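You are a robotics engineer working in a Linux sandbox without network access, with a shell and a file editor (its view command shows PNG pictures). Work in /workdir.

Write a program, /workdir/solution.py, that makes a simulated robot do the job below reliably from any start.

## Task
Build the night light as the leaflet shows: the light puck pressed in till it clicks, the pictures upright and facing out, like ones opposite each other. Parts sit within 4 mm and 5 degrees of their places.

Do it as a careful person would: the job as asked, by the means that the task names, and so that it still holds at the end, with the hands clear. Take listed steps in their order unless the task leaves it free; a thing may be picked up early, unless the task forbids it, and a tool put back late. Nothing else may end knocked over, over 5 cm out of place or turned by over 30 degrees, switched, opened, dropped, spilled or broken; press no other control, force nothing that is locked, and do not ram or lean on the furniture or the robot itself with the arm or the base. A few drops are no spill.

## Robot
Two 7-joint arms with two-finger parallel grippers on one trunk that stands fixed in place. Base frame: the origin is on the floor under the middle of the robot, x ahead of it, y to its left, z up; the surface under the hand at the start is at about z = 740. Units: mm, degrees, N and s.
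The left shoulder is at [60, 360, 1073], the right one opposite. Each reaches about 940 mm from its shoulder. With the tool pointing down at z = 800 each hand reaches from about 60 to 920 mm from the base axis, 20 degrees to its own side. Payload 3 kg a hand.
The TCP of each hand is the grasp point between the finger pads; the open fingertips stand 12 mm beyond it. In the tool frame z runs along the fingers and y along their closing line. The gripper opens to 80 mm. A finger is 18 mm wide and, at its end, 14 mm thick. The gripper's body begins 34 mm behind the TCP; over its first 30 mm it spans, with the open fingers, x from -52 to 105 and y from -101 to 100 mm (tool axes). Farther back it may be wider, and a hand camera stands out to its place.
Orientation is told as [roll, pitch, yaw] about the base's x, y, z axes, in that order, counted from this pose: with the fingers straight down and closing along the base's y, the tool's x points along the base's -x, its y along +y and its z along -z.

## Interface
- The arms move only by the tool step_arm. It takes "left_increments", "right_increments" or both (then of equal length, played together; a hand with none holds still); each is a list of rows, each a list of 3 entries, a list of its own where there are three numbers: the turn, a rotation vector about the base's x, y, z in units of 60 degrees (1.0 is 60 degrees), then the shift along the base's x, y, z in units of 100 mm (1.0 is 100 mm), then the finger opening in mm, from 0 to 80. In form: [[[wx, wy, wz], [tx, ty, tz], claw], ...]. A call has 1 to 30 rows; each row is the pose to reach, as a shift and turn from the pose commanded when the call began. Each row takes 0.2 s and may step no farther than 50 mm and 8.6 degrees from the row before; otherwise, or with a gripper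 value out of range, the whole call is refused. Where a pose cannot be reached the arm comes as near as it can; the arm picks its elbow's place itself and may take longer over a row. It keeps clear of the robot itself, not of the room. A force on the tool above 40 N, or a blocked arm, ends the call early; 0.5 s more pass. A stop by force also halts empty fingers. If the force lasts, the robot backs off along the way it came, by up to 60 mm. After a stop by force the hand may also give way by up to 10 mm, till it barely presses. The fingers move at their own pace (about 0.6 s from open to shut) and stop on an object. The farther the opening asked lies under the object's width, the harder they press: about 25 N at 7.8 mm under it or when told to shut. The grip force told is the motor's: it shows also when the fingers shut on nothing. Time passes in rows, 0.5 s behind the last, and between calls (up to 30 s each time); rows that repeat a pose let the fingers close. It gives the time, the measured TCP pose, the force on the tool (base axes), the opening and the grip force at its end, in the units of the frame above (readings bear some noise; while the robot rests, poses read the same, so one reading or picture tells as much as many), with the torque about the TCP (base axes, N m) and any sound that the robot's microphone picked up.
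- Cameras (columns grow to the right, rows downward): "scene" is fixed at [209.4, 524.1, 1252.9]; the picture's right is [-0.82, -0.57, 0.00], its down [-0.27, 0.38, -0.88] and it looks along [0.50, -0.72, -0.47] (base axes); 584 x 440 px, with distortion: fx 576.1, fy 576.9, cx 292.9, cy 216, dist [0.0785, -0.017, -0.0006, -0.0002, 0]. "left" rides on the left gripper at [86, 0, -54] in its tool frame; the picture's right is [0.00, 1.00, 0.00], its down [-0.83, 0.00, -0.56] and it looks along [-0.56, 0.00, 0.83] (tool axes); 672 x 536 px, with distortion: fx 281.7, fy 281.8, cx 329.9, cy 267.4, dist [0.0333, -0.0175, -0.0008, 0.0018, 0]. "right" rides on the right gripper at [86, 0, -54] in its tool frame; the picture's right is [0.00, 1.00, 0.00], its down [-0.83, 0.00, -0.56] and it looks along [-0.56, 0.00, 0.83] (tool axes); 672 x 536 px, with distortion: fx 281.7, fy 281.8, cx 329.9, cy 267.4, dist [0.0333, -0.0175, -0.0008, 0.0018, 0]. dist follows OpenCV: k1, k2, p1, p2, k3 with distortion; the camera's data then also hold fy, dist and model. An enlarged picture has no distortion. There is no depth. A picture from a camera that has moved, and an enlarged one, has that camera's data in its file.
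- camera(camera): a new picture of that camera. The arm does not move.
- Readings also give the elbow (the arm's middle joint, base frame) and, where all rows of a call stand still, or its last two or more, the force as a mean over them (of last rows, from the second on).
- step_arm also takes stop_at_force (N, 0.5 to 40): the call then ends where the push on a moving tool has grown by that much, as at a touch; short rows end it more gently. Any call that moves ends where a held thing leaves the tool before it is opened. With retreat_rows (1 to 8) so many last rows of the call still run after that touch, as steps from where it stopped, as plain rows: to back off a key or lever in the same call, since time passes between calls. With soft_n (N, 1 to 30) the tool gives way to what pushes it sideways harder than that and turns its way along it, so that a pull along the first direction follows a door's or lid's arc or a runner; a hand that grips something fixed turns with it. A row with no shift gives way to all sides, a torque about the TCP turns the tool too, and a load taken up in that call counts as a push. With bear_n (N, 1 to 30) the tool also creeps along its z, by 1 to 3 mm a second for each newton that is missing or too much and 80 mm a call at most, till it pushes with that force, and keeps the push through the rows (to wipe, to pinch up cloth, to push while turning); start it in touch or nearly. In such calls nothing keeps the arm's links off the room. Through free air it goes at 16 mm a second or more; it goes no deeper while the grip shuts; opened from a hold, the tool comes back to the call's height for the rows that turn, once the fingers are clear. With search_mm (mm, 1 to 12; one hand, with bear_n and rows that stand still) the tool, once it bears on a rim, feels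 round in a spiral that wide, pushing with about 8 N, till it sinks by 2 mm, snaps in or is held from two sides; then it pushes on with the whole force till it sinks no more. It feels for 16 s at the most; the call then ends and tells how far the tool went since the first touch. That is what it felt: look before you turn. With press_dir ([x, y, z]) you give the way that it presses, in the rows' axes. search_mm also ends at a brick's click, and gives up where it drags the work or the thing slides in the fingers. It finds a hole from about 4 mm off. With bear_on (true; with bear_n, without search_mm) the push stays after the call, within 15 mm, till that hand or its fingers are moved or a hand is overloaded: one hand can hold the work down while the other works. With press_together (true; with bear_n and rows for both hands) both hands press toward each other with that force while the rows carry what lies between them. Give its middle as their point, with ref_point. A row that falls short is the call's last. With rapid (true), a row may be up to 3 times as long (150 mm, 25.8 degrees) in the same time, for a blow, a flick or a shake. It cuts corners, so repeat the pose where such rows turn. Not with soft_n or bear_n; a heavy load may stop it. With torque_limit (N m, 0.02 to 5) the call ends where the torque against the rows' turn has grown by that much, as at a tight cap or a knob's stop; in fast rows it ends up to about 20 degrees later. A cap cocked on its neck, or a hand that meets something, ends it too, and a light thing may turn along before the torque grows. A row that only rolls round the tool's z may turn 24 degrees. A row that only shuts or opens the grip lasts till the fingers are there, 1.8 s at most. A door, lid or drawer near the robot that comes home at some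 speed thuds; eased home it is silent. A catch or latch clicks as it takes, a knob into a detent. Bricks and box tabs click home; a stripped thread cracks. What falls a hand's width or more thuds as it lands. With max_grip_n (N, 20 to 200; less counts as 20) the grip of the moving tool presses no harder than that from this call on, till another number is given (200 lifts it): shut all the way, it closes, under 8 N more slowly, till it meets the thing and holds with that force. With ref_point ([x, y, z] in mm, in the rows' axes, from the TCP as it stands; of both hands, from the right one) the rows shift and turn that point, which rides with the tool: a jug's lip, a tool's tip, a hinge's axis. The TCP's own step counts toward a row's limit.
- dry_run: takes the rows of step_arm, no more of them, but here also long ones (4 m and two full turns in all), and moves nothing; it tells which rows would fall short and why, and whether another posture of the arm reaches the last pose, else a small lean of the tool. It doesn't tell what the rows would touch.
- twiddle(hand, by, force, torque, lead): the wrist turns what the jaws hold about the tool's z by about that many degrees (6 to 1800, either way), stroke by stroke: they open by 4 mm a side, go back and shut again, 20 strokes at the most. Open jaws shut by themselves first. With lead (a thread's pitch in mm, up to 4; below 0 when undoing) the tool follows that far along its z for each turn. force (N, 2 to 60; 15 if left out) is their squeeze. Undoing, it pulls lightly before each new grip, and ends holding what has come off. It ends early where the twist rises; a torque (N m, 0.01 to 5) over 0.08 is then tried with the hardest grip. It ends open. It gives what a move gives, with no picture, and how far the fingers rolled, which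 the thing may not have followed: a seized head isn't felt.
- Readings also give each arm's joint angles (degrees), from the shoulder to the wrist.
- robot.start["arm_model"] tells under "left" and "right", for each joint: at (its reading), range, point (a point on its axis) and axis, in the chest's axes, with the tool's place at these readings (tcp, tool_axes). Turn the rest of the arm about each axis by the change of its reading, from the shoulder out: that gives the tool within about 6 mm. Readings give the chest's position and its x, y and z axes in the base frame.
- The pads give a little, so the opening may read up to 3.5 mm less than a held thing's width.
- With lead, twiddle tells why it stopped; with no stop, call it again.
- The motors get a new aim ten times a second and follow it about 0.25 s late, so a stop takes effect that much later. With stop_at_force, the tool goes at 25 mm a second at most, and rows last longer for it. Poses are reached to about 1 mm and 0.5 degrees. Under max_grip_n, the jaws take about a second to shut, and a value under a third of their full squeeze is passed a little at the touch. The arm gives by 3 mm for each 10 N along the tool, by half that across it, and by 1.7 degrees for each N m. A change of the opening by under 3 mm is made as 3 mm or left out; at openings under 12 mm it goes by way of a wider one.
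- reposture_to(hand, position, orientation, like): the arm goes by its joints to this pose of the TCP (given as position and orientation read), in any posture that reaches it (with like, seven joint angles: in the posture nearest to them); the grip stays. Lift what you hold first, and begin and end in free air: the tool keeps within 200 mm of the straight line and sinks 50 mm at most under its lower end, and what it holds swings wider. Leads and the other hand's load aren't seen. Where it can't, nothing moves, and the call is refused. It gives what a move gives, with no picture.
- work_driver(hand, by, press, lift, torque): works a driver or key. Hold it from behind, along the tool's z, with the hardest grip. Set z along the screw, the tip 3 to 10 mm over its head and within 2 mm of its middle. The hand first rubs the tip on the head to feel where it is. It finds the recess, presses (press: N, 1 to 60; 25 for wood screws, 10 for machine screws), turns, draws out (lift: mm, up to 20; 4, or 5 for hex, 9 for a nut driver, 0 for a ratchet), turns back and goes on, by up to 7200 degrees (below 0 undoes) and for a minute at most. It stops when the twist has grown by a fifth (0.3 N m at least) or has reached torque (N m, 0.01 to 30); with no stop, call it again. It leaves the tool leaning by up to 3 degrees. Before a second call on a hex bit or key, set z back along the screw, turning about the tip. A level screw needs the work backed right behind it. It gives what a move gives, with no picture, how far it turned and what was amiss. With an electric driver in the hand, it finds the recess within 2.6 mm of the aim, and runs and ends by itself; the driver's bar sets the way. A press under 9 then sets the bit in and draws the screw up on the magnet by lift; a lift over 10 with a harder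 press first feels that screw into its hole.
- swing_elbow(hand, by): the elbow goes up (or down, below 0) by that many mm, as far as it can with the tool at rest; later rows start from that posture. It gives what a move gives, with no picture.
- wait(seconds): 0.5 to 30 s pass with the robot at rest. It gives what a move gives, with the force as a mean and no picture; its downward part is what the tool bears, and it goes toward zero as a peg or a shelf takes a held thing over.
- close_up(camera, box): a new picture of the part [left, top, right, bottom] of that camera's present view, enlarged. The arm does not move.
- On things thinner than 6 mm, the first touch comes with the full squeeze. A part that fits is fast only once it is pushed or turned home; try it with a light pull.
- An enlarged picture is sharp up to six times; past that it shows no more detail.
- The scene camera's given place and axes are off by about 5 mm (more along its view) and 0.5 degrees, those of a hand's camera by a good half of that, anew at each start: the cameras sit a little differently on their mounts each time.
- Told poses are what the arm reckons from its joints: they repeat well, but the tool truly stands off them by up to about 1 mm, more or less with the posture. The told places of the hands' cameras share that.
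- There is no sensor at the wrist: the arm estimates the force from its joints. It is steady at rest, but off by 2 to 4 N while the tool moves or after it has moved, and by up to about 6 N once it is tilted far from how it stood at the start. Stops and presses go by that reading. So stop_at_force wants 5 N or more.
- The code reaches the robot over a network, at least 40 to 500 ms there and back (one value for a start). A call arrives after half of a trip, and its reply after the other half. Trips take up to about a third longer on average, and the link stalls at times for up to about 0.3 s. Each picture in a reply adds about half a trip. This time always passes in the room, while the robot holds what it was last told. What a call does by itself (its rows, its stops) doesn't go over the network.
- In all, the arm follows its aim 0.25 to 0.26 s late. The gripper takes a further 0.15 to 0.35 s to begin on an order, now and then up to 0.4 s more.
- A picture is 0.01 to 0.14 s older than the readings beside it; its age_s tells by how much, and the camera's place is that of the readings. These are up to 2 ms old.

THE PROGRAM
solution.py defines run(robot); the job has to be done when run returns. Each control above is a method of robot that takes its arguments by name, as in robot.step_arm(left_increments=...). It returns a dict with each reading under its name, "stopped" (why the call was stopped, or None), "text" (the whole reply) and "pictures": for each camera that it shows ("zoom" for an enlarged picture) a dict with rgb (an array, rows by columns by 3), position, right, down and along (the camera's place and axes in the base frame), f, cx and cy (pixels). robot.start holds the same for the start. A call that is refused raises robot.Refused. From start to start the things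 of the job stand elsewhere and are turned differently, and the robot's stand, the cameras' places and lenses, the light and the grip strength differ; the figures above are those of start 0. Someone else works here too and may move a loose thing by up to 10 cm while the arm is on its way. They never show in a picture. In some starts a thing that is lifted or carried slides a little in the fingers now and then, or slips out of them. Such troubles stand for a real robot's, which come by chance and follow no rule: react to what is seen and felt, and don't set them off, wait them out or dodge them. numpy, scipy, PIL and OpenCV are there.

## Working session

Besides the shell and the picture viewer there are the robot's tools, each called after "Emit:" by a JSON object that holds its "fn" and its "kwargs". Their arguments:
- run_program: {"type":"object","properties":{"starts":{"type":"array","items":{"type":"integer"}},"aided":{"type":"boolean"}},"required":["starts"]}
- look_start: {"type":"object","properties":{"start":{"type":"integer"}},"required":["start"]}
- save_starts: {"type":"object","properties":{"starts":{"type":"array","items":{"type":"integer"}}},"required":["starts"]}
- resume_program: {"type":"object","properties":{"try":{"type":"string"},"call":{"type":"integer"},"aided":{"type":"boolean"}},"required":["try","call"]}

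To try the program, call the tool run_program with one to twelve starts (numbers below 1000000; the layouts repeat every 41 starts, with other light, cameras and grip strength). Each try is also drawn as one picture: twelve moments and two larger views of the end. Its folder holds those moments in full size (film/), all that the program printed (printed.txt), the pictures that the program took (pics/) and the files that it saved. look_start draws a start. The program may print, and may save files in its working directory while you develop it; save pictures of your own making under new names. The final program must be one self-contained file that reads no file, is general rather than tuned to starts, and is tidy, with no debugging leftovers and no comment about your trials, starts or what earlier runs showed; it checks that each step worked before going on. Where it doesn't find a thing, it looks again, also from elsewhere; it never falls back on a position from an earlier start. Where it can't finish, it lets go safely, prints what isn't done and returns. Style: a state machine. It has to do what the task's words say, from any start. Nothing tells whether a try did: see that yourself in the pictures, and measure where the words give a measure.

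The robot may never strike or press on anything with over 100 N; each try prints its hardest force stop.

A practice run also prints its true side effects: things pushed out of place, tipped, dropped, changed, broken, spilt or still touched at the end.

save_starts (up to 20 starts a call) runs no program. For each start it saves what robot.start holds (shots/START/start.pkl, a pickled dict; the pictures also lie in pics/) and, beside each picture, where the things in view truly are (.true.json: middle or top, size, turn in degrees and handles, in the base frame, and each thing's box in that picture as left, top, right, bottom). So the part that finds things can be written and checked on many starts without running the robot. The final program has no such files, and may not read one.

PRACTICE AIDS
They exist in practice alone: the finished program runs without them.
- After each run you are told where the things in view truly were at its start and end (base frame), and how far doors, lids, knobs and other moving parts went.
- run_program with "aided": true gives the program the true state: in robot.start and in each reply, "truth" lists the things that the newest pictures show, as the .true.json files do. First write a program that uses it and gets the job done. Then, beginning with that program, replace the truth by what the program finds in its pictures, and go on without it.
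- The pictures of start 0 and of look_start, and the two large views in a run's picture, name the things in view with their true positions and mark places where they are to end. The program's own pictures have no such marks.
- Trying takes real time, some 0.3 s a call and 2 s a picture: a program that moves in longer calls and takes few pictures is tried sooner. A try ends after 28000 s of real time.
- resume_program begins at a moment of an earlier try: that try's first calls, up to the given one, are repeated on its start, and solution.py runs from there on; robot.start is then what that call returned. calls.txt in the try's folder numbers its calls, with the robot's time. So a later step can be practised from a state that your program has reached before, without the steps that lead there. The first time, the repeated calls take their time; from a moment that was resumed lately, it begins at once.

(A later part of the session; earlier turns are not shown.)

```bash
cd /workdir; ls; wc -l src/*.py; ls runs | tail -30; cat src/60_job.py
```

```text
build.py
dev
mont.py
pics
runs
shots
solution.py
src
src_v1
start0
truth.txt
   94 src/10_geometry.py
  131 src/20_shapes.py
  182 src/30_vision.py
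   54 src/40_finding.py
  148 src/50_hand.py
  594 src/60_job.py
 1203 total
008_start18
008_start19
009_start1
010_start6
011_start0
011_start1
011_start2
011_start3
011_start4
011_start5
011_start7
011_start8
012_start10
012_start11
012_start12
012_start13
012_start14
012_start15
012_start16
012_start17
012_start18
012_start19
012_start42
012_start9
013_start19
013_start43
013_start44
013_start45
013_start46
013_start47
# ---------------------------------------------------------------------------
# The parts
# ---------------------------------------------------------------------------

@dataclasses.dataclass(frozen=True)
class Kind:
    shape: Shape
    side: str           # the hand that fits it
    period: float       # turning it by this much about its z changes nothing; 0 for a round part
    grip_yaws: range    # ways to turn the hand for a grip
    grip_height: float  # of the TCP above its foot
    claw: float         # opening on the way to it
    width: float        # opening while it is held
    squeeze: float
    entry: float        # how far above its seat it first meets its mate


PUCK_KIND = Kind(PUCK, "left", 0, range(0, 360, 15), 31.5, 32, 12.5, 40, RECESS_DEPTH)
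DIFFUSER_KIND = Kind(DIFFUSER, "left", 0, range(0, 360, 15), 32, 46, 28.5, 25, 16)
POST_KIND = Kind(POST, "left", 90, range(0, 360, 90), 77, 30, 16, 40, TENON_LENGTH)
PANEL_KIND = Kind(PANEL, "right", 360, range(90, 360, 180), 75, 22, 3, 40, POST_LENGTH)
ROOF_KIND = Kind(ROOF, "right", 90, range(0, 360, 90), 45, 40, 20.7, 60, 7)

# How the parts that stand free show on a chart: the height, half sides or radius, and band of their outline.
OUTLINES = {PUCK_KIND: (TRAY_FLOOR + PUCK_TOP, 20, 10), DIFFUSER_KIND: (32, 16, 12), ROOF_KIND: (BASE_TOP, (56, 56), 12)}

# Seats, in the frame of the base. The panels go round it, each with its picture outward.
PUCK_SEAT = upright((0, 0, BASE_TOP - RECESS_DEPTH))
DIFFUSER_SEAT = shifted(PUCK_SEAT, (0, 0, PUCK_TOP))
POST_SEATS = [upright((i * HOLE_OFFSET, j * HOLE_OFFSET, BASE_TOP)) for i, j in ((1, -1), (1, 1), (-1, -1), (-1, 1))]
PANEL_SEATS = [upright((0, 0, 0), yaw) @ upright((HOLE_OFFSET, 0, BASE_TOP), 180) for yaw in (0, -90, 180, 90)]
ROOF_SEAT = upright((0, 0, BASE_TOP + POST_LENGTH - ROOF_KIND.entry))

SQUARE_YAWS = np.arange(-45, 45, 2)


@dataclasses.dataclass(eq=False)
class Thing:
    name: str
    shape: Shape
    frame: np.ndarray = None


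@dataclasses.dataclass(eq=False)
class Part(Thing):
    kind: Kind = None
    tray: Thing = None
    slot: np.ndarray = None     # in the frame of the tray, for a part that stands in a rack
    seat: np.ndarray = None     # in the frame of the base
    colour: str = None
    sought: bool = False        # a hand has gone for it, so it may have left its slot
    fitted: bool = False


def lifted(frame, height):
    return shifted(frame, (0, 0, height))


def outline(shape, frame, margin):
    """Corners of a box round the shape."""
    return place(frame, box(*zip(shape.corners.min(axis=0) - margin, shape.corners.max(axis=0) + margin)))


def gap_between(one, one_frame, other, other_frame):
    into = inverse(other_frame) @ one_frame
    return min(other.gap(place(into, one.skin)), one.gap(place(inverse(into), other.skin)))


def read_panel(view, frame, screens):
    """The colour of a panel, and whether the face that the view shows bears a figure."""
    y, z = np.meshgrid(np.arange(-30.0, 31), np.arange(22.0, 76))
    points = place(frame, np.stack([0 * y, y, z], axis=-1))
    rgb = view.sample(view.project(points))
    seen = view.sees(points.reshape(-1, 3), screens).reshape(y.shape)
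    green = cv2.GaussianBlur(rgb[..., 1], (3, 3), 0.7)
    darker = green < 0.8 * ndimage.grey_closing(green, (25, 25))
    return max(("pink", "blue"), key=lambda colour: likeness(colour, rgb)[seen].sum()), darker[seen].mean() > 0.12


# ---------------------------------------------------------------------------
# The job
# ---------------------------------------------------------------------------

class State(enum.Enum):
    SURVEY = enum.auto()
    MAKE_ROOM = enum.auto()
    NEXT_PART = enum.auto()
    LOCATE = enum.auto()
    GRASP = enum.auto()
    CARRY = enum.auto()
    ALIGN = enum.auto()
    INSERT = enum.auto()
    PRESS = enum.auto()
    CHECK = enum.auto()
    PUT_BACK = enum.auto()
    GIVE_UP = enum.auto()
    WITHDRAW = enum.auto()
    DONE = enum.auto()


class Job:
    """The left hand fits the puck, the diffuser and the posts; then it watches the right hand fit the rest."""

    VISITS = 8
    SURVEY_SPOTS = (((660, 130, 15), (660, -230, 15)), ((700, 200, 0), (700, -130, 0)), ((560, 260, 10), (560, -360, 10)))

    def __init__(self, robot):
        self.robot = robot
        self.hands = {side: Hand(robot, side) for side in ("left", "right")}
        self.left, self.right = self.hands.values()
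        self.base = Thing("base", BASE)
        beige, green = self.trays = Thing("beige tray", BEIGE_TRAY), Thing("green tray", GREEN_TRAY)
        stock = [("puck", PUCK_KIND, beige, None, PUCK_SEAT), ("diffuser", DIFFUSER_KIND, beige, None, DIFFUSER_SEAT),
                 *[("post", POST_KIND, beige, *spots) for spots in zip(POST_SLOTS, POST_SEATS)],
                 *[("panel", PANEL_KIND, green, *spots) for spots in zip(PANEL_SLOTS, PANEL_SEATS)],
                 ("roof", ROOF_KIND, green, None, ROOF_SEAT)]
        self.parts = [Part(name, kind.shape, None, kind, *rest) for name, kind, *rest in stock]
        self.table_edge = None
        self.hand, self.part = self.left, self.parts[0]
        self.grasp_pose = None      # of the tool, as it takes the part
        self.origin = None          # of the part, as it was taken
        self.hold = None            # of the part, in the tool frame
        self.seat = None            # of the part, once it is in its place
        self.visits = collections.Counter()

    def run(self):
        after_trouble = {State.GIVE_UP: State.WITHDRAW, State.WITHDRAW: State.DONE}
        state = State.SURVEY
        while state is not State.DONE:
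            self.visits[state, self.part] += 1
            if self.visits[state, self.part] > self.VISITS:
                state = State.GIVE_UP
            try:
                state = getattr(self, state.name.lower())()
            except (Trouble, self.robot.Refused) as trouble:
                print(f"{state.name}: {trouble}")
                state = after_trouble.get(state, State.SURVEY)
        missing = [part.name for part in self.parts if not part.fitted]
        print("Not fitted: " + ", ".join(missing) if missing else "The night light is built.")

    # What is where

    def other(self, hand):
        return self.right if hand is self.left else self.left

    def things(self, *but):
        return [thing for thing in (self.base, *self.trays, *self.parts) if thing.frame is not None and thing not in but]

    def screens(self, *but):
        return [(thing.shape, thing.frame, -0.3) for thing in self.things(*but)]

    def set_base(self, frame):
        """The base is at this pose, and with it all that is fitted to it."""
        self.base.frame = frame
        for part in self.parts:
            if part.fitted:
                part.frame = frame @ part.seat

    def look(self, hand, points=None):
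        return hand.look(points, self.other(hand).shapes())

    def fit_base(self, views, span):
        """Finds the base round where it is believed to be; returns the support."""
        frame, support = fit(views, BASE, self.base.frame, (span, span, 0, 0, 0, 2 + span / 4), (2, 2, 0.5, 0, 0, 2),
                             screens=self.screens(self.base))
        if support > 0.6:
            self.set_base(frame)
        return support

    def find_base(self, span):
        if self.fit_base([self.look(self.hand, outline(BASE, self.base.frame, span + 4))], span) <= 0.6:
            raise Trouble("the base is not where it was")

    def take_stock(self, views):
        """Finds the trays, the base and the parts still to come; returns whether all were found."""
        for tray, colour, half in zip(self.trays, ("beige", "green"), ((100, 95), (100, 120))):
            tray.frame, score = Chart(views, TRAY_RIM, colour).best(half, 10, np.arange(-60, 61, 2))
            if score < 0.4:
                return False
        for part in self.parts:
            if part.slot is not None and not part.sought:
                part.frame = part.tray.frame @ part.slot
        if not self.spot_base(views):
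            return False
        table = Chart(views, 0, "grey").values[:, np.abs(Chart.Y[0] - self.base.frame[1, 3]) < 100].mean(axis=1)
        if self.table_edge is None:
            self.table_edge = Chart.X[np.argmax(ndimage.minimum_filter1d(table, 9, origin=-4) > 0.8), 0]
        held = self.part if self.hand.load else None
        return all([self.spot(part, views) for part in self.parts
                    if (part.slot is None or part.sought) and not part.fitted and part is not held])

    def spot_base(self, views):
        before, begun = self.base.frame, self.parts[0].fitted
        allowed = Chart.within(before, 130, 130) if begun else True
        frame, score = Chart(views, BASE_TOP, "brown").best(
            (56, 56), 12, SQUARE_YAWS, allowed & ~Chart.within(self.trays[1].frame, 120, 140))
        if not begun:
            self.set_base(frame)
            return score > 0.5
        fits = []
        for guess in (before, upright(frame[:3, 3], yaw_of(before) + wrap(yaw_of(frame) - yaw_of(before), 90))):
            self.set_base(guess)
            fits.append((self.fit_base(views, 12), self.base.frame))
        support, frame = max(fits, key=lambda found: found[0])
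        self.set_base(frame if support > 0.6 and (distance(frame, before) > 4 or angle(frame, before) > 3) else before)
        return support > 0.6

    def spot(self, part, views):
        """Finds a part in its slot or its seat, or standing free in its tray or near where it was last seen."""
        guesses = [self.base.frame @ part.seat] if part.sought else []
        if part.slot is not None:
            guesses.append(part.tray.frame @ part.slot)
        if part.kind in OUTLINES:
            allowed = Chart.within(part.tray.frame, 100, 110)
            if part.frame is not None:
                allowed |= Chart.within(upright(part.frame[:3, 3]), 140, 140)
            if part.kind is ROOF_KIND:
                allowed &= ~Chart.within(self.base.frame, 70, 70)
            height, half, band = OUTLINES[part.kind]
            frame, score = Chart(views, height, part.shape.colour).best(half, band, SQUARE_YAWS if part.kind.period else (0,), allowed)
            if score > 0.45:
                guesses.append(lifted(frame, self.floor_at(frame)))
        turn = 3 if part.kind.period else 0
        fits = [fit(views, part.shape, guess, (5, 5, 0, 0, 0, turn), (3, 3, 0.2, 0, 0, turn), screens=self.screens(part))
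                for guess in guesses]
        frame, support = max(fits, key=lambda found: found[1], default=(None, 0.0))
        if support > 0.5:
            part.frame = frame
        return support > 0.5

    def floor_at(self, frame):
        """How far above the table a thing stands at this spot."""
        inside = [np.abs(place(inverse(tray.frame), frame[:3, 3])[:2]) < tray.shape.corners[:, :2].max(axis=0) for tray in self.trays]
        return TRAY_FLOOR * np.all(inside, axis=1).any()

    def sight(self, part, spans):
        """Looks closely for the part round where it is believed to stand; returns its pose and the view."""
        turn = 3 if part.kind.period else 0
        best = (0.0, None, None)
        for span in spans:
            if best[0] < 0.8:
                view = self.look(self.hand, outline(part.shape, part.frame, span + 3))
                frame, support = fit([view], part.shape, part.frame, (span, span, 0, 0, 0, turn), (3, 3, 0.2, 0, 0, turn),
                                     screens=self.screens(part))
                best = max(best, (support, frame, view), key=lambda found: found[0])
        if best[0] < 0.55:
            raise Trouble(f"the {part.name} is not where it was")
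        return best[1:]

    def view_seat(self):
        """The seat's pose and views of the part, taken from the same spot so that the arm's own errors cancel."""
        part = self.part
        if self.hand is self.left:
            self.find_base(5)
            return self.base.frame @ part.seat, [self.look(self.hand, outline(part.shape, part.frame, 5))]
        seat = self.base.frame @ part.seat
        posts, frame = (GATE, seat) if part.kind is PANEL_KIND else (CORNER_POSTS, lifted(self.base.frame, BASE_TOP))
        points = np.vstack([outline(posts, frame, 6), outline(part.shape, part.frame, 6)])
        own, watching = self.look(self.right, points), self.look(self.left, points)
        screens = self.screens(*[each for each in self.parts if each.kind is POST_KIND])
        seen, support = frame, 1.0
        if part.kind is PANEL_KIND:
            seen, support = fit([own], posts, frame, (4, 4, 0, 0, 0, 2), (2, 2, 0.5, 0, 0, 2), screens=screens)
        watched, second = fit([watching], posts, seen, (5, 5, 3, 0, 0, 0), (2, 2, 2, 0, 0, 0.3), screens=screens)
        if min(support, second) < 0.55:
            raise Trouble("the posts are not where they were")
        watching.frame = seen @ inverse(watched) @ watching.frame
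        return seen @ inverse(frame) @ seat, [own, watching]

    def measure(self):
        """Finds the seat, and how the part lies in the fingers."""
        part, hand = self.part, self.hand
        part.frame = hand.tool @ self.hold
        seat, views = self.view_seat()
        turn = 2 if part.kind.period else 0
        best = (part.frame, 0.0)
        for tilt, span in ((0, 4), (0, 12), (7, 12), (-7, 12), (14, 12), (-14, 12)):
            if best[1] < 0.75:
                guess = hand.tool @ pose(turn=(0, tilt, 0)) @ self.hold
                found = fit(views, part.shape, guess, (span, 0, span, 0, 4, 0), (3, 1, 3, 0.5, 3, turn),
                            inverse(self.hold), self.screens(part))
                best = max(best, found, key=lambda each: each[1])
        if best[1] < 0.55:
            raise Trouble(f"the {part.name} was not made out in the fingers")
        part.frame, self.hold = best[0], inverse(hand.tool) @ best[0]
        turn = wrap(yaw_of(part.frame) - yaw_of(seat))
        self.seat = seat @ upright((0, 0, 0), turn - wrap(turn, part.kind.period) if part.kind.period else turn)

    # Planning

    def clearance(self, solids, *but):
        """The least gap between these (shape, frame) pairs and the table or anything on it."""
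        least = 30.0
        for shape, frame in solids:
            least = min(least, place(frame, shape.corners)[:, 2].min() - TABLE_Z + 5)
            for thing in self.things(*but):
< truncated 8 characters >        if distance(frame, thing.frame) < 300:
                    least = min(least, gap_between(shape, frame, thing.shape, thing.frame))
        return least

    def roomiest(self, options, opening, *but):
        """The first of the tool poses that leaves the hand room on its way down, or else the one with the most."""
        hand, best, most = self.hand, None, 1.0
        for tool in options:
            if hand.reaches(tool, 3) and hand.reaches(lifted(tool, 100), 1):
                room = self.clearance([solid for rise in (0, 25, 50) for solid in hand.shapes(lifted(tool, rise), opening)], *but)
                if room > 5:
                    return tool
                if room > most:
                    best, most = tool, room
        if best is None:
            raise Trouble(f"the {hand.side} hand has no way to get at its work")
        return best

    def grips(self, part):
        """Tool poses that grip the part, the handiest first."""
        kind = part.kind
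        ways = itertools.product(kind.grip_yaws, (0,) if kind.period else (0, -14, 14, -26, 26))
        tools = [part.frame @ tool_pose((0, 0, kind.grip_height + abs(pitch) / 14), yaw, pitch) for yaw, pitch in ways]
        return sorted(tools, key=self.hands[kind.side].awkwardness)

    def placings(self, part, hold, base):
        """Tool poses that put the part, held like this, in its seat, the handiest first."""
        tools = [base @ part.seat @ upright((0, 0, 0), yaw) @ inverse(hold) for yaw in np.arange(0, 360, part.kind.period or 15)]
        return sorted(tools, key=self.hands[part.kind.side].awkwardness)

    def useful_grips(self, part, base, spare):
        """The grips from which the hand can bring the part to its seat, with the base at this pose."""
        hand = self.hands[part.kind.side]
        return (grip for grip in self.grips(part) if hand.reaches(grip, 0) and any(
            hand.reaches(lifted(tool, 120), spare) for tool in self.placings(part, inverse(grip) @ part.frame, base)))

    def workable(self, base, spare):
        return all(next(self.useful_grips(part, base, spare), None) is not None
                   for part in self.parts if part.kind.period and not part.fitted)

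    def handles(self):
        """Ways to hold the base: the thing that is gripped, the tool's pose on the base, and the width of the grip."""
        if not self.parts[0].fitted:
            return [(self.base, upright((0, 0, 0), side) @ tool_pose((0, 37, 28.5 + abs(pitch) / 10), flip, pitch), 35)
                    for pitch in (0, 25, -15) for side in range(0, 360, 90) for flip in (0, 180)]
        return [(part, inverse(self.base.frame) @ grip, part.kind.width)
                for part in self.parts[::-1] if part.fitted for grip in self.grips(part)]

    def plan_slide(self):
        """The nearest free spot for the base at which both hands can work all round it, and a handle to bring it there."""
        hand, start = self.hand, self.base.frame
        lamp = [self.base, *[part for part in self.parts if part.fitted]]
        handles = [(pinch, width) for thing, pinch, width in self.handles() if hand.reaches(lifted(start @ pinch, 80), 5)
                   and self.clearance(hand.shapes(start @ pinch, width + 15), thing) > 2]
        moves = itertools.product(range(-300, 21, 10), range(-150, 151, 10), range(-24, 25, 6))
        for x, y, turn in sorted(moves, key=lambda move: math.hypot(move[0], move[1]) + 1.5 * abs(move[2])):
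            spot = shifted(start, (x, y, 0)) @ upright((0, 0, 0), turn)
            if place(spot, BASE.corners)[:, 0].min() < self.table_edge + 30 or not self.workable(spot, 16):
                continue
            way = [between(start, spot, share) for share in np.linspace(0, 1, 6)]
            room = [min(gap_between(BASE, frame, thing.shape, thing.frame) for thing in self.things(*lamp)) for frame in way]
            if room[-1] < 15 or min(room) < min(8, room[0] - 1):
                continue
            for pinch, width in handles:
                if hand.reaches(spot @ pinch) and all(
                        self.clearance(hand.shapes(frame @ pinch, width + 15), *lamp) > 10 for frame in way):
                    return spot, pinch, width
        raise Trouble("there is no spot for the base that both hands reach")

    # Getting about

    def cruise_height(self, hand, *tools):
        """The height of the TCP at which the hand and its load pass over everything."""
        carried = (self.part,) if hand.load else ()
        top = max((place(thing.frame, thing.shape.corners)[:, 2].max() for thing in self.things(*carried)), default=TABLE_Z + 150)
        corners = np.vstack([shape.corners for shape, _ in hand.shapes()] + [place(self.hold, p.shape.corners) for p in carried])
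        return top + 18 - min((corners @ tool[2, :3]).min() for tool in tools)

    def travel(self, hand, goal):
        height = max(self.cruise_height(hand, hand.tool, goal), min(hand.tool[2, 3], goal[2, 3]))
        hand.rise_to(height)
        if goal[2, 3] < height:
            hand.move(lifted(goal, height - goal[2, 3]))
        hand.move(goal)

    def park(self, hand):
        spot = tool_pose((420, 400 * hand.sign, 1060))
        if distance(hand.tool, spot) > 20:
            self.travel(hand, spot)

    def watch(self):
        """The left hand goes to watch the lamp across its corner."""
        side = np.clip(135 + wrap(yaw_of(self.base.frame), 90), 105, 165)
        tool = tool_pose((0, 0, 0), side - 180, -33)
        camera = tool @ self.left.mount
        spot = shifted(tool, place(self.base.frame, (0, 0, 115)) - 340 * camera[:3, 2] - camera[:3, 3])
        if distance(self.left.tool, spot) > 20:
            self.travel(self.left, spot)

    def step_away(self):
        self.hand.move(lifted(self.hand.tool, 25), 10)
        self.hand.open(80)
        self.hand.move(lifted(self.hand.tool, 35))

    def back_off(self, hand):
        """Lifts the hand clear; an empty hand first lets go of anything that it may touch."""
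        if not hand.load:
            hand.open(min(80, hand.opening + 8))
        hand.rise_to(TABLE_Z + 200, 20)
        if not hand.load:
            hand.open(80)

    # States

    def survey(self):
        """Looks over the table from above, from more and more spots until everything is found."""
        hands, views = (self.hand, self.other(self.hand)), []
        self.back_off(self.hand)
        for count in range(len(self.SURVEY_SPOTS)):
            spots = self.SURVEY_SPOTS[(self.visits[State.SURVEY, self.part] - 1 + count) % len(self.SURVEY_SPOTS)]
            for hand in hands:
                x, y, pitch = spots[hand is self.right]
                self.travel(hand, tool_pose((x, y, 1070), 0, pitch))
                if hand.white is None:
                    hand.calibrate()
            if self.left.white is not None and self.right.white is not None:
                views += [self.look(hand) for hand in hands]
                if self.hand.load:
                    self.part.frame = self.hand.tool @ self.hold
                    for view in views[-2:]:
                        view.hands.append((self.part.shape, self.part.frame, 5.0))
                if self.take_stock(views):
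                    return State.MAKE_ROOM
        raise Trouble("not everything was found")

    def make_room(self):
        """Slides the base, as little as will do, to where both hands can work all round it."""
        if self.hand.load:
            reached = any(self.hand.reaches(lifted(tool, 120), 2) for tool in self.placings(self.part, self.hold, self.base.frame))
            return State.NEXT_PART if reached else State.PUT_BACK
        if self.workable(self.base.frame, 8 if self.visits[State.MAKE_ROOM, self.parts[0]] == 1 else 2):
            return State.NEXT_PART
        hand = self.hand = min(self.hands.values(), key=lambda each: np.linalg.norm(each.shoulder - self.base.frame[:3, 3]))
        self.park(self.other(hand))
        spot, pinch, width = self.plan_slide()
        self.travel(hand, lifted(self.base.frame @ pinch, 80))
        hand.open(width + 15)
        self.find_base(10)
        tool = upright((*self.base.frame[:2, 3], TABLE_Z), yaw_of(self.base.frame)) @ pinch
        hand.settle(lifted(tool, 22))
        if hand.feel(tool, 8, 2):
            hand.grip(25)
            if abs(hand.opening - width) < 3:
                hand.feel(spot @ pinch, 15, 5)
                moved = hand.tool @ inverse(pinch)
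                self.set_base(upright((*moved[:2, 3], TABLE_Z), yaw_of(moved)))
            hand.open(width + 15)
        hand.move(lifted(hand.tool, 80))
        self.find_base(6)
        return State.MAKE_ROOM

    def next_part(self):
        part = next((part for part in self.parts if not part.fitted), None)
        if part is None:
            return State.WITHDRAW
        self.part, self.hand = part, self.hands[part.kind.side]
        if self.hand is self.left:
            self.park(self.right)
        else:
            self.watch()
        return State.CARRY if self.hand.load else State.LOCATE

    def locate(self):
        """Finds the part closely, from above its grip; a panel is looked at aslant, to see its face."""
        part, hand = self.part, self.hand
        part.sought = True
        grip = self.roomiest(self.useful_grips(part, self.base.frame, 2), part.kind.claw, part)
        above = lifted(grip, 60)
        if part.kind is PANEL_KIND:
            above = tool_pose(above[:3, 3], tool_yaw(grip) - wrap(tool_yaw(grip)) / 2)
        self.travel(hand, above)
        hand.open(80)
        part.frame, view = self.sight(part, (10, 24))
        if part.kind is PANEL_KIND:
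            part.colour, figure = read_panel(view, part.frame, self.screens(part))
            if figure != (place(inverse(part.frame), view.frame[:3, 3])[0] < 0):
                part.frame = part.frame @ upright((0, 0, 0), 180)
            colours = [each.colour for each in self.parts if each.kind is PANEL_KIND and (each.fitted or each is part)]
            if colours.count(part.colour) > 2:
                raise Trouble("the panel's colour was not made out")
            part.seat = PANEL_SEATS[(part.colour != colours[0]) + 2 * (colours.count(part.colour) - 1)]
        self.grasp_pose = self.roomiest(self.useful_grips(part, self.base.frame, 2), part.kind.claw, part)
        return State.GRASP

    def grasp(self):
        part, hand, kind = self.part, self.hand, self.part.kind
        hand.open(kind.claw)
        if angle(hand.tool, self.grasp_pose) > 8:
            self.travel(hand, lifted(self.grasp_pose, 60))
        hand.move(lifted(self.grasp_pose, 45))
        hand.settle(lifted(self.grasp_pose, 18 + part.shape.corners[:, 2].max() - kind.grip_height))
        if distance(self.sight(part, (2,))[0], part.frame) > 4 or not hand.feel(self.grasp_pose, 8, 4):
            raise Trouble(f"the {part.name} is not between the fingers")
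        hand.settle(self.grasp_pose)
        hand.grip(kind.squeeze)
        if abs(hand.opening - kind.width) > 2.2:
            raise Trouble(f"the fingers did not close on the {part.name}")
        hand.load, hand.sounds = hand.opening, ""
        self.origin, self.hold = part.frame, inverse(self.grasp_pose) @ part.frame
        hand.move(lifted(self.grasp_pose, 24), 8)
        return State.CARRY

    def carry(self):
        part = self.part
        low = [each for each in self.parts if each.fitted and each.kind in (PUCK_KIND, DIFFUSER_KIND)]
        tool = self.roomiest(self.placings(part, self.hold, self.base.frame), part.kind.claw, part, self.base, *low)
        self.travel(self.hand, lifted(tool, part.kind.entry + 22))
        return State.ALIGN

    def align(self):
        """Brings the part just above its seat, until the pictures confirm that it is there."""
        part, hover = self.part, self.part.kind.entry + 5
        for _ in range(5):
            self.measure()
            self.hand.settle(lifted(self.seat, hover) @ inverse(self.hold), 8)
            if distance(part.frame, lifted(self.seat, hover)) < 1.5:
                return State.INSERT
        raise Trouble(f"the {part.name} would not line up")

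    def insert(self):
        """Lowers the part by feel, and lets go only if it stops at the depth of its seat."""
        part, hand = self.part, self.hand
        tool = self.seat @ inverse(self.hold)
        entered = hand.feel(lifted(tool, max(part.kind.entry - 5, 1)), 8, 1.5)
        if entered and part.kind.entry > 10:
            entered = hand.feel(lifted(tool, 3), 10, 4)
        if entered:
            hand.feel(lifted(tool, -4), 8, 1.0)
        if hand.tool[2, 3] - tool[2, 3] > (4.5 if part.kind is PUCK_KIND else 2.5):
            hand.move(lifted(tool, part.kind.entry + 8), 8)
            return State.ALIGN
        hand.open(part.kind.width + 8)
        part.frame = self.seat
        return State.PRESS if part.kind is PUCK_KIND else State.CHECK

    def press(self):
        """Presses on the puck with a fingertip on each side of its light, harder and harder until it clicks."""
        hand = self.hand
        tool = tool_pose(place(self.seat, (0, 0, PUCK_TOP + 12)), tool_yaw(hand.tool))
        hand.move(lifted(hand.tool, 8), 8)
        hand.settle(lifted(tool, 5))
        for depth in range(3, 40, 3):
            if "snap" in hand.sounds or not hand.try_move(lifted(tool, -depth), 1.5):
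                break
        hand.move(lifted(tool, 5), 8)
        if "snap" not in hand.sounds:
            raise Trouble("the puck did not click")
        self.step_away()
        self.part.fitted = True
        return State.NEXT_PART

    def check(self):
        """Looks whether the part sits in its seat; if it stands off, it is taken again."""
        part = self.part
        self.step_away()
        if self.hand is self.right:
            self.find_base(4)
        seat, views = self.view_seat()
        frame, support = fit(views, part.shape, seat, (3, 3, 3, 0, 0, 0), (2, 2, 2, 1, 1, 2 if part.kind.period else 0),
                             screens=self.screens(part))
        if support < 0.55 or distance(frame, seat) > 3.5 or angle(frame, seat) > 4:
            raise Trouble(f"the {part.name} does not sit in its seat")
        part.fitted, part.frame = True, seat
        return State.NEXT_PART

    def put_back(self):
        """Lowers the held part by feel to where it was taken from."""
        tool = self.origin @ inverse(self.hold)
        self.travel(self.hand, lifted(tool, 24))
        self.hand.feel(lifted(tool, -2), 8, 1.5)
        self.hand.open(self.part.kind.width + 8)
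        self.part.frame = self.origin
        return State.SURVEY

    def give_up(self):
        if self.hand.load:
            self.put_back()
        return State.WITHDRAW

    def withdraw(self):
        for hand in (self.hand, self.other(self.hand)):
            self.back_off(hand)
            self.park(hand)
        return State.DONE


def run(robot):
    Job(robot).run()
```

```bash
cd /workdir; cat src/10_geometry.py src/20_shapes.py src/30_vision.py
```

```text
import collections
import dataclasses
import enum
import functools
import itertools
import math

import cv2
import numpy as np
from scipy import ndimage
from scipy.spatial import ConvexHull
from scipy.spatial.transform import Rotation

# ---------------------------------------------------------------------------
# Poses (4 x 4 matrices; millimetres and degrees)
# ---------------------------------------------------------------------------

UP = np.array([0.0, 0.0, 1.0])


def pose(position=(0, 0, 0), turn=(0, 0, 0)):
    """The pose with this position and rotation vector."""
    matrix = np.eye(4)
    matrix[:3, :3] = Rotation.from_rotvec(np.array(turn, float), degrees=True).as_matrix()
    matrix[:3, 3] = position
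    return matrix


def upright(position, yaw=0.0):
    return pose(position, (0, 0, yaw))


def inverse(frame):
    return np.linalg.inv(frame)


def place(frame, points):
    return np.asarray(points, float) @ frame[:3, :3].T + frame[:3, 3]


def shifted(frame, shift):
    """The frame moved along the robot's axes."""
    return pose(shift) @ frame


def turn_between(start, end):
    return Rotation.from_matrix(end[:3, :3] @ start[:3, :3].T).as_rotvec(degrees=True)


def distance(one, other):
    return float(np.linalg.norm(one[:3, 3] - other[:3, 3]))


def angle(one, other):
    return float(np.linalg.norm(turn_between(one, other)))


def between(start, end, share):
    frame = pose(turn=share * turn_between(start, end)) @ start
    frame[:3, 3] = start[:3, 3] + share * (end[:3, 3] - start[:3, 3])
    return frame


def bearing(vector):
    return math.degrees(math.atan2(vector[1], vector[0]))


def yaw_of(frame):
    return bearing(frame[:3, 0])


def lean_of(frame):
    return math.degrees(math.acos(np.clip(frame[2, 2], -1, 1)))


def wrap(degrees, period=360.0):
    return (degrees + period / 2) % period - period / 2


def unit(vectors):
    return vectors / np.maximum(np.linalg.norm(vectors, axis=-1, keepdims=True), 1e-9)


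FINGERS_DOWN = pose(turn=(0, 180, 0))


def tool_pose(position, yaw=0.0, pitch=0.0):
    """Fingers down. At yaw 0 the camera is on the robot's side; pitch above 0 raises it."""
    return upright(position, yaw) @ pose(turn=(0, pitch, 0)) @ FINGERS_DOWN


def tool_yaw(tool):
    return wrap(bearing(tool[:3, 1]) - 90)


# ---------------------------------------------------------------------------
# Shapes: unions of convex solids, for fitting to pictures and for clearance
# ---------------------------------------------------------------------------

def box(x, y, z):
    """Corners of a box; each argument is a range, or a half width about zero."""
    spans = [span if np.ndim(span) else (-span, span) for span in (x, y, z)]
    return np.array(list(itertools.product(*spans)), float)


def ring(radius, z, count=36):
    turns = np.arange(count) * 2 * np.pi / count
    return np.column_stack([radius * np.cos(turns), radius * np.sin(turns), np.full(count, z)])


def lathe(*profile):
    return np.vstack([ring(radius, z) for radius, z in profile])


def square(x, y, half, z):
    return np.array([(x + i * half, y + j * half, z) for i, j in ((1, 1), (-1, 1), (-1, -1), (1, -1))])


class Shape:
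    """Convex solids given by their corners, and closed rims drawn on their top."""

    def __init__(self, *solids, rims=(), colour=None, pitch=1.5):
        self.colour = colour
        self.solids = solids
        self.corners = np.vstack(solids)
        self.planes = []
        lines = []
        for corners in solids:
            hull = ConvexHull(corners)
            self.planes.append(np.unique(hull.equations.round(5), axis=0))
            normals = hull.equations[:, :3]
            for face, k in itertools.product(range(len(normals)), range(3)):
                other = hull.neighbors[face, k]
                if face < other and normals[face] @ normals[other] < 0.99999:
                    ends = corners[np.delete(hull.simplices[face], k)]
                    lines.append((*ends, normals[face], normals[other], normals[face] @ normals[other] < 0.8))
        for rim in rims:
            lines += [(a, b, UP, UP, True) for a, b in zip(rim, np.roll(rim, 1, axis=0))]
        samples = []
        for a, b, first, second, sharp in lines:
            count = max(1, int(np.linalg.norm(b - a) / pitch))
            samples += [(a + (b - a) * (k + 0.5) / count, unit(b - a), first, second, sharp) for k in range(count)]
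        self.points, self.along, self.first, self.second, self.sharp = map(np.array, zip(*samples))
        self.skin = self.points[np.unique((self.points / 5).round(), axis=0, return_index=True)[1]]

    def hides(self, eye, points, margin):
        """Which points the shape, grown by the margin, hides from the eye (all in its own frame)."""
        hidden = np.zeros(len(points), bool)
        for planes in self.planes:
            outside = planes[:, :3] @ eye + planes[:, 3] - margin
            rate = (points - eye) @ planes[:, :3].T
            rate[np.abs(rate) < 1e-9] = 1e-9
            crossing = -outside / rate
            enter = np.where(rate < 0, crossing, 0).max(axis=1)
            leave = np.where(rate > 0, crossing, 1).min(axis=1)
            hidden |= np.maximum(enter, 0) < np.minimum(leave, 1)
        return hidden

    def gap(self, points):
        """How far the points (in its own frame) stay outside the shape, at the least."""
        return min((points @ planes[:, :3].T + planes[:, 3]).max(axis=1).min() for planes in self.planes)


def tray(half_x, half_y, rack):
    walls = [box(side * np.array([half_x - 5, half_x]), half_y, (0, TRAY_RIM)) for side in (1, -1)]
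    walls += [box(half_x, side * np.array([half_y - 5, half_y]), (0, TRAY_RIM)) for side in (1, -1)]
    return Shape(rack, *walls, pitch=5.0)


QUARTERS = ((1, 1), (1, -1), (-1, 1), (-1, -1))

TABLE_Z = 740.0
TRAY_FLOOR, TRAY_RIM, POST_RACK_TOP = 4.0, 12.0, 18.0
BASE_TOP, RECESS_DEPTH, HOLE_OFFSET = 20.0, 6.0, 44.0
POST_LENGTH, TENON_LENGTH = 85.0, 13.0
PANEL_HEIGHT = 83.0
PUCK_TOP = 18.0

# A part's frame is at the middle of its foot, z up; a post's foot is its shoulder.
# A panel's picture looks along its -x. A tray's x points away from the robot.
BASE = Shape(box(56, 56, (0, BASE_TOP)), colour="brown", pitch=1.2,
             rims=[ring(20.6, BASE_TOP, 72)] + [square(i * HOLE_OFFSET, j * HOLE_OFFSET, 4.6, BASE_TOP) for i, j in QUARTERS])
PUCK = Shape(lathe((19, 0), (20, 1), (20, 17), (19, PUCK_TOP)), lathe((6.5, 10), (6.5, 31), (4.5, 34)), colour="white")
DIFFUSER = Shape(lathe((14, 0), (14, 28)), lathe((13.5, 14), (15, 28), (12, 40), (5, 52), (0.3, 56)), colour="yellow")
POST = Shape(np.vstack([box(8, 8, (0, POST_LENGTH - 1.5)), square(0, 0, 7, POST_LENGTH)]),
             np.vstack([box(4, 4, (1.5 - TENON_LENGTH, 5)), square(0, 0, 3, -TENON_LENGTH)]), colour="black", pitch=1.0)
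PANEL = Shape(box(1.5, 39, (0, PANEL_HEIGHT)), colour="pastel", pitch=1.0)
ROOF = Shape(np.vstack([box(56.5, 56.5, (0, 10)), square(0, 0, 12, 27)]),
             lathe((7, 32), (10.5, 35), (10.5, 47.5), (8, 49)), colour="brown")
BEIGE_TRAY = tray(100, 95, box((43, 67), 81, (0, POST_RACK_TOP)))
GREEN_TRAY = tray(100, 120, box(80, (19, 113), (0, 22)))


def posts_at(*spots):
    return Shape(*[POST.solids[0] + (x, y, 0) for x, y in spots], colour="black", pitch=1.0)


GATE = posts_at((0, HOLE_OFFSET), (0, -HOLE_OFFSET))
CORNER_POSTS = posts_at(*(HOLE_OFFSET * np.array(QUARTERS)))

POST_SLOTS = [upright((55, y, POST_RACK_TOP)) for y in (-66, -22, 22, 66)]
PANEL_SLOTS = [upright((x, 66, TRAY_FLOOR)) for x in (-69, -23, 23, 69)]


@functools.lru_cache(maxsize=None)
def gripper_shape(opening):
    """The gripper's body and fingers, in the tool frame."""
    solids = [box(21, 101, (-105, -34))]
    for side in (1, -1):
        inner = opening / 2
        solids.append(box(9, side * (inner + np.array([0, 14.3])), (-5.5, 12)))
        solids.append(np.vstack([box(9, side * (inner + np.array([8, 15.5])), (-6, -5.5)),
                                 box(11, side * (inner + np.array([10.5, 27])), (-34, -22))]))
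    return Shape(*solids, pitch=6.0)


def finger_pads(opening):
    pads = [np.vstack([box(half, side * (opening / 2 + np.array([0, 9.5])), (-5.2, tip))
                       for half, tip in ((8.7, 9), (7.7, 11), (5.7, 12))]) for side in (1, -1)]
    return Shape(*pads, colour="black", pitch=0.7)


CAMERA_AND_WRIST = Shape(box((68, 105), 14, (-72, -35)), box((-55, -20), 26, (-95, -50)), box(46, 46, (-220, -105)),
                         np.vstack([box((70, 75), 7, (-68, -56)), box((20, 25), 7, (-100, -84))]), pitch=6.0)


# ---------------------------------------------------------------------------
# Pictures and the fitting of shapes to them
# ---------------------------------------------------------------------------

def ramp(values, low, high):
    return np.clip((values - low) / (high - low), 0, 1)


def likeness(colour, rgb):
    """From 0 to 1: how much white-balanced pixels (1 is the table's brightness) have this colour."""
    red, green, blue = np.moveaxis(rgb + 0.03, -1, 0)
    r, b, light = np.log(red / green), np.log(blue / green), rgb.mean(axis=-1)
    if colour == "brown":
        return ramp(r, 0.06, 0.13) * ramp(r + 0.7 * b, 0.0, 0.06) * ramp(b, 0.04, 0.0) * ramp(light, 0.1, 0.2)
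    if colour == "beige":
        return ramp(-b, 0.03, 0.07) * ramp(r + 0.7 * b, 0.07, 0.02) * ramp(r, -0.03, 0.0) * ramp(b, -0.8, -0.6)
    if colour == "yellow":
        return ramp(-b, 0.45, 0.7) * ramp(r, -0.05, 0.02) * ramp(r + 0.45 * b, 0.1, 0.0)
    if colour == "white":
        return ramp(b, -0.11, -0.05) * ramp(light, 0.5, 0.8)
    if colour == "green":
        return ramp(-r, 0.06, 0.16) * ramp(-b, 0.02, 0.1)
    if colour == "pink":
        return ramp(r, 0.06, 0.14) * ramp(b, 0.0, 0.05)
    if colour == "blue":
        return ramp(-r, 0.06, 0.16) * ramp(b, 0.02, 0.08)
    if colour == "pastel":
        return np.maximum(likeness("pink", rgb), likeness("blue", rgb))
    if colour == "grey":
        return ramp(np.hypot(r, b), 0.22, 0.14)
    if colour == "black":
        return ramp(light, 0.62, 0.42) * ramp(np.abs(r), 0.35, 0.25)
    return np.ones(rgb.shape[:-1])


class View:
    """A picture with its camera's pose. Screens are (shape, frame, margin) of what may hide other things."""

    def __init__(self, picture, frame, white=1.0, hands=()):
        self.rgb = picture["rgb"].astype(np.float32) / np.float32(white)
        self.frame = frame
        self.focal = np.array([picture["f"], picture.get("fy", picture["f"])])
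        self.centre = np.array([picture["cx"], picture["cy"]])
        self.distortion = np.array(picture.get("dist", np.zeros(5)), float)
        self.hands = list(hands)

    def project(self, points):
        local = place(inverse(self.frame), points)
        flat = local[..., :2] / np.maximum(local[..., 2:], 1.0)
        k1, k2, p1, p2, k3 = self.distortion
        x, y = flat[..., 0], flat[..., 1]
        rr = np.minimum(x * x + y * y, 2.6)
        radial = 1 + rr * (k1 + rr * (k2 + rr * k3))
        bent = np.stack([x * radial + 2 * p1 * x * y + p2 * (rr + 2 * x * x),
                         y * radial + 2 * p2 * x * y + p1 * (rr + 2 * y * y)], axis=-1)
        return bent * self.focal + self.centre

    def contains(self, pixels, border=3):
        size = np.array(self.rgb.shape[1::-1])
        return ((pixels > border) & (pixels < size - 1 - border)).all(axis=-1)

    def sample(self, pixels):
        pixels = pixels.astype(np.float32)
        return cv2.remap(self.rgb, pixels[..., 0], pixels[..., 1], cv2.INTER_LINEAR, borderMode=cv2.BORDER_REPLICATE)

    def sees(self, points, screens=()):
        seen = self.contains(self.project(points))
        for shape, frame, margin in (*self.hands, *screens):
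            into = inverse(frame)
            seen[seen] = ~shape.hides(place(into, self.frame[:3, 3]), place(into, points[seen]), margin)
        return seen


class Edges:
    """The edges of a shape that one view shows, and how strongly the picture changes across each."""

    def __init__(self, view, shape, frame, reach, screens=()):
        eye = view.frame[:3, 3]
        to_eye = place(inverse(frame), eye) - shape.points
        first, second = (shape.first * to_eye).sum(axis=1) > 0, (shape.second * to_eye).sum(axis=1) > 0
        keep = np.flatnonzero((first != second) | (first & second & shape.sharp))
        keep = keep[view.sees(place(frame, shape.points[keep]), [(shape, frame, -0.05), *screens])]
        self.index = keep
        self.count = len(keep)
        if not self.count:
            return
        self.outline = (first != second)[keep]
        self.points = place(frame, shape.points[keep])
        pixels = view.project(self.points)
        slope = np.stack([view.project(self.points + 0.1 * axis) - pixels for axis in np.eye(3)], axis=-1) / 0.1
        along = np.einsum("nij,nj->ni", slope, shape.along[keep] @ frame[:3, :3].T)
        self.scale = float(np.median(view.focal[0] / ((self.points - eye) @ view.frame[:3, 2])))
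        self.weight = np.minimum(np.linalg.norm(along, axis=1) / self.scale, 1.0)
        along = unit(along)
        across = along[:, ::-1] * (1, -1)
        outward = np.einsum("nij,nj->ni", slope, (shape.first + shape.second)[keep] @ frame[:3, :3].T)
        across *= np.where((across * outward).sum(axis=1) < 0, -1, 1)[:, None]
        self.gradient = np.einsum("ni,nij->nj", across, slope)

        self.steps = np.arange(-int(reach * self.scale) - 5, int(reach * self.scale) + 6)
        line = pixels[:, None] + self.steps[:, None] * across[:, None]
        colours = np.mean([view.sample(line + k * along[:, None]) for k in (-2, -1, 0, 1, 2)], axis=0)
        self.change = np.linalg.norm(ndimage.gaussian_filter1d(colours, 1.0, axis=1, order=1), axis=2)
        self.response = np.tanh(self.change / (0.012 + 0.04 * colours.mean(axis=2))) ** 2
        if shape.colour:
            like = np.pad(likeness(shape.colour, colours), ((0, 0), (3, 3)), mode="edge")
            leaving = like[:, :-6] * (1 - like[:, 6:])
            self.response *= np.where(self.outline[:, None], 0.4 + 0.6 * leaving, 0.5)
        self.pixels, self.across = pixels, across

    def motion(self, frame):
        """Pixels that each edge moves across itself per mm and per degree, along and about the frame's axes."""
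        turning = np.radians(np.cross(self.points - frame[:3, 3], self.gradient))
        return np.hstack([self.gradient @ frame[:3, :3], turning @ frame[:3, :3]])

    def votes(self, offsets, blur):
        response = ndimage.gaussian_filter1d(self.response, max(blur * self.scale, 0.5), axis=1)
        columns = np.clip(np.rint(offsets).astype(int) - self.steps[0], 0, len(self.steps) - 1)
        return self.weight @ np.take_along_axis(response, columns, axis=1)

    def nearest(self, spread):
        """For each edge the offset, in pixels, of the likeliest edge of the picture, and its strength."""
        change = self.change
        peak = (change[:, 1:-1] >= change[:, :-2]) & (change[:, 1:-1] > change[:, 2:])
        closeness = np.exp(-0.5 * (self.steps[1:-1] / max(spread * self.scale, 1.2)) ** 2)
        merit = peak * self.response[:, 1:-1] * change[:, 1:-1] ** 0.3 * closeness
        rows, best = np.arange(self.count), merit.argmax(axis=1) + 1
        before, top, after = (change[rows, best + k] for k in (-1, 0, 1))
        offset = self.steps[best] + 0.5 * (before - after) / np.minimum(before - 2 * top + after, -1e-9)
        return offset, self.response[rows, best] * (merit.max(axis=1) > 1e-3)


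def edges_in(views, shape, frame, reach, screens):
    found = [Edges(view, shape, frame, reach, screens) for view in views]
    return [edges for edges in found if edges.count > 8]


def search(views, shape, frame, spans, pivot=np.eye(4), screens=(), steps=17):
    """The best pose on a grid; spans are its half widths along and about the axes of the pivot, set in the shape."""
    spans = np.array(spans, float)
    axes = frame @ pivot
    grid = np.array(list(itertools.product(*[np.linspace(-s, s, steps) if s else [0.0] for s in spans])))
    radius = np.linalg.norm(shape.corners - pivot[:3, 3], axis=1).max()
    reach = np.linalg.norm(spans[:3]) + radius * math.radians(np.linalg.norm(spans[3:]))
    total = np.zeros(len(grid))
    for edges in edges_in(views, shape, frame, reach, screens):
        total += edges.votes(edges.motion(axes) @ grid.T, spans[:3].max() / steps)
    best = grid[total.argmax()] if total.any() else np.zeros(6)
    return axes @ pose(best[:3], best[3:]) @ inverse(pivot)


def refine(views, shape, frame, doubt, pivot=np.eye(4), screens=(), spreads=(1.0, 0.6, 0.4, 0.3)):
    """Least squares on the edges. The doubt tells how far the pose may be off, along and about the pivot's axes.

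    Returns the pose and its support: the share of its edges that the pictures confirm.
    """
    stiffness = 1 / np.maximum(doubt, 1e-4) ** 2
    moved, support = np.zeros(6), 0.0
    for spread in spreads:
        axes = frame @ pivot
        found = edges_in(views, shape, frame, 3 * spread, screens)
        if not found:
            return frame, 0.0
        rows = np.vstack([edges.motion(axes) for edges in found])
        offsets, strengths = np.hstack([edges.nearest(spread) for edges in found])
        lengths = np.concatenate([edges.weight for edges in found])
        slack = np.concatenate([np.full(edges.count, max(0.8 * spread * edges.scale, 0.8)) for edges in found])
        step = np.zeros(6)
        for _ in range(8):
            misfit = (offsets - rows @ step) / slack
            trust = np.minimum(2 * strengths, 1) * lengths / (1 + misfit ** 2) ** 2 / slack ** 2
            step = np.linalg.solve(rows.T * trust @ rows + np.diag(stiffness), rows.T * trust @ offsets - stiffness * moved)
        moved += step
        frame = axes @ pose(step[:3], step[3:]) @ inverse(pivot)
        votes = lengths * np.where(np.concatenate([edges.outline for edges in found]), 1, 0.4)
        support = float(np.average((strengths > 0.12) & (np.abs(misfit) < 2), weights=votes))
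    return frame, support


def fit(views, shape, frame, spans, doubt, pivot=np.eye(4), screens=()):
    return refine(views, shape, search(views, shape, frame, spans, pivot, screens), doubt, pivot, screens)
```

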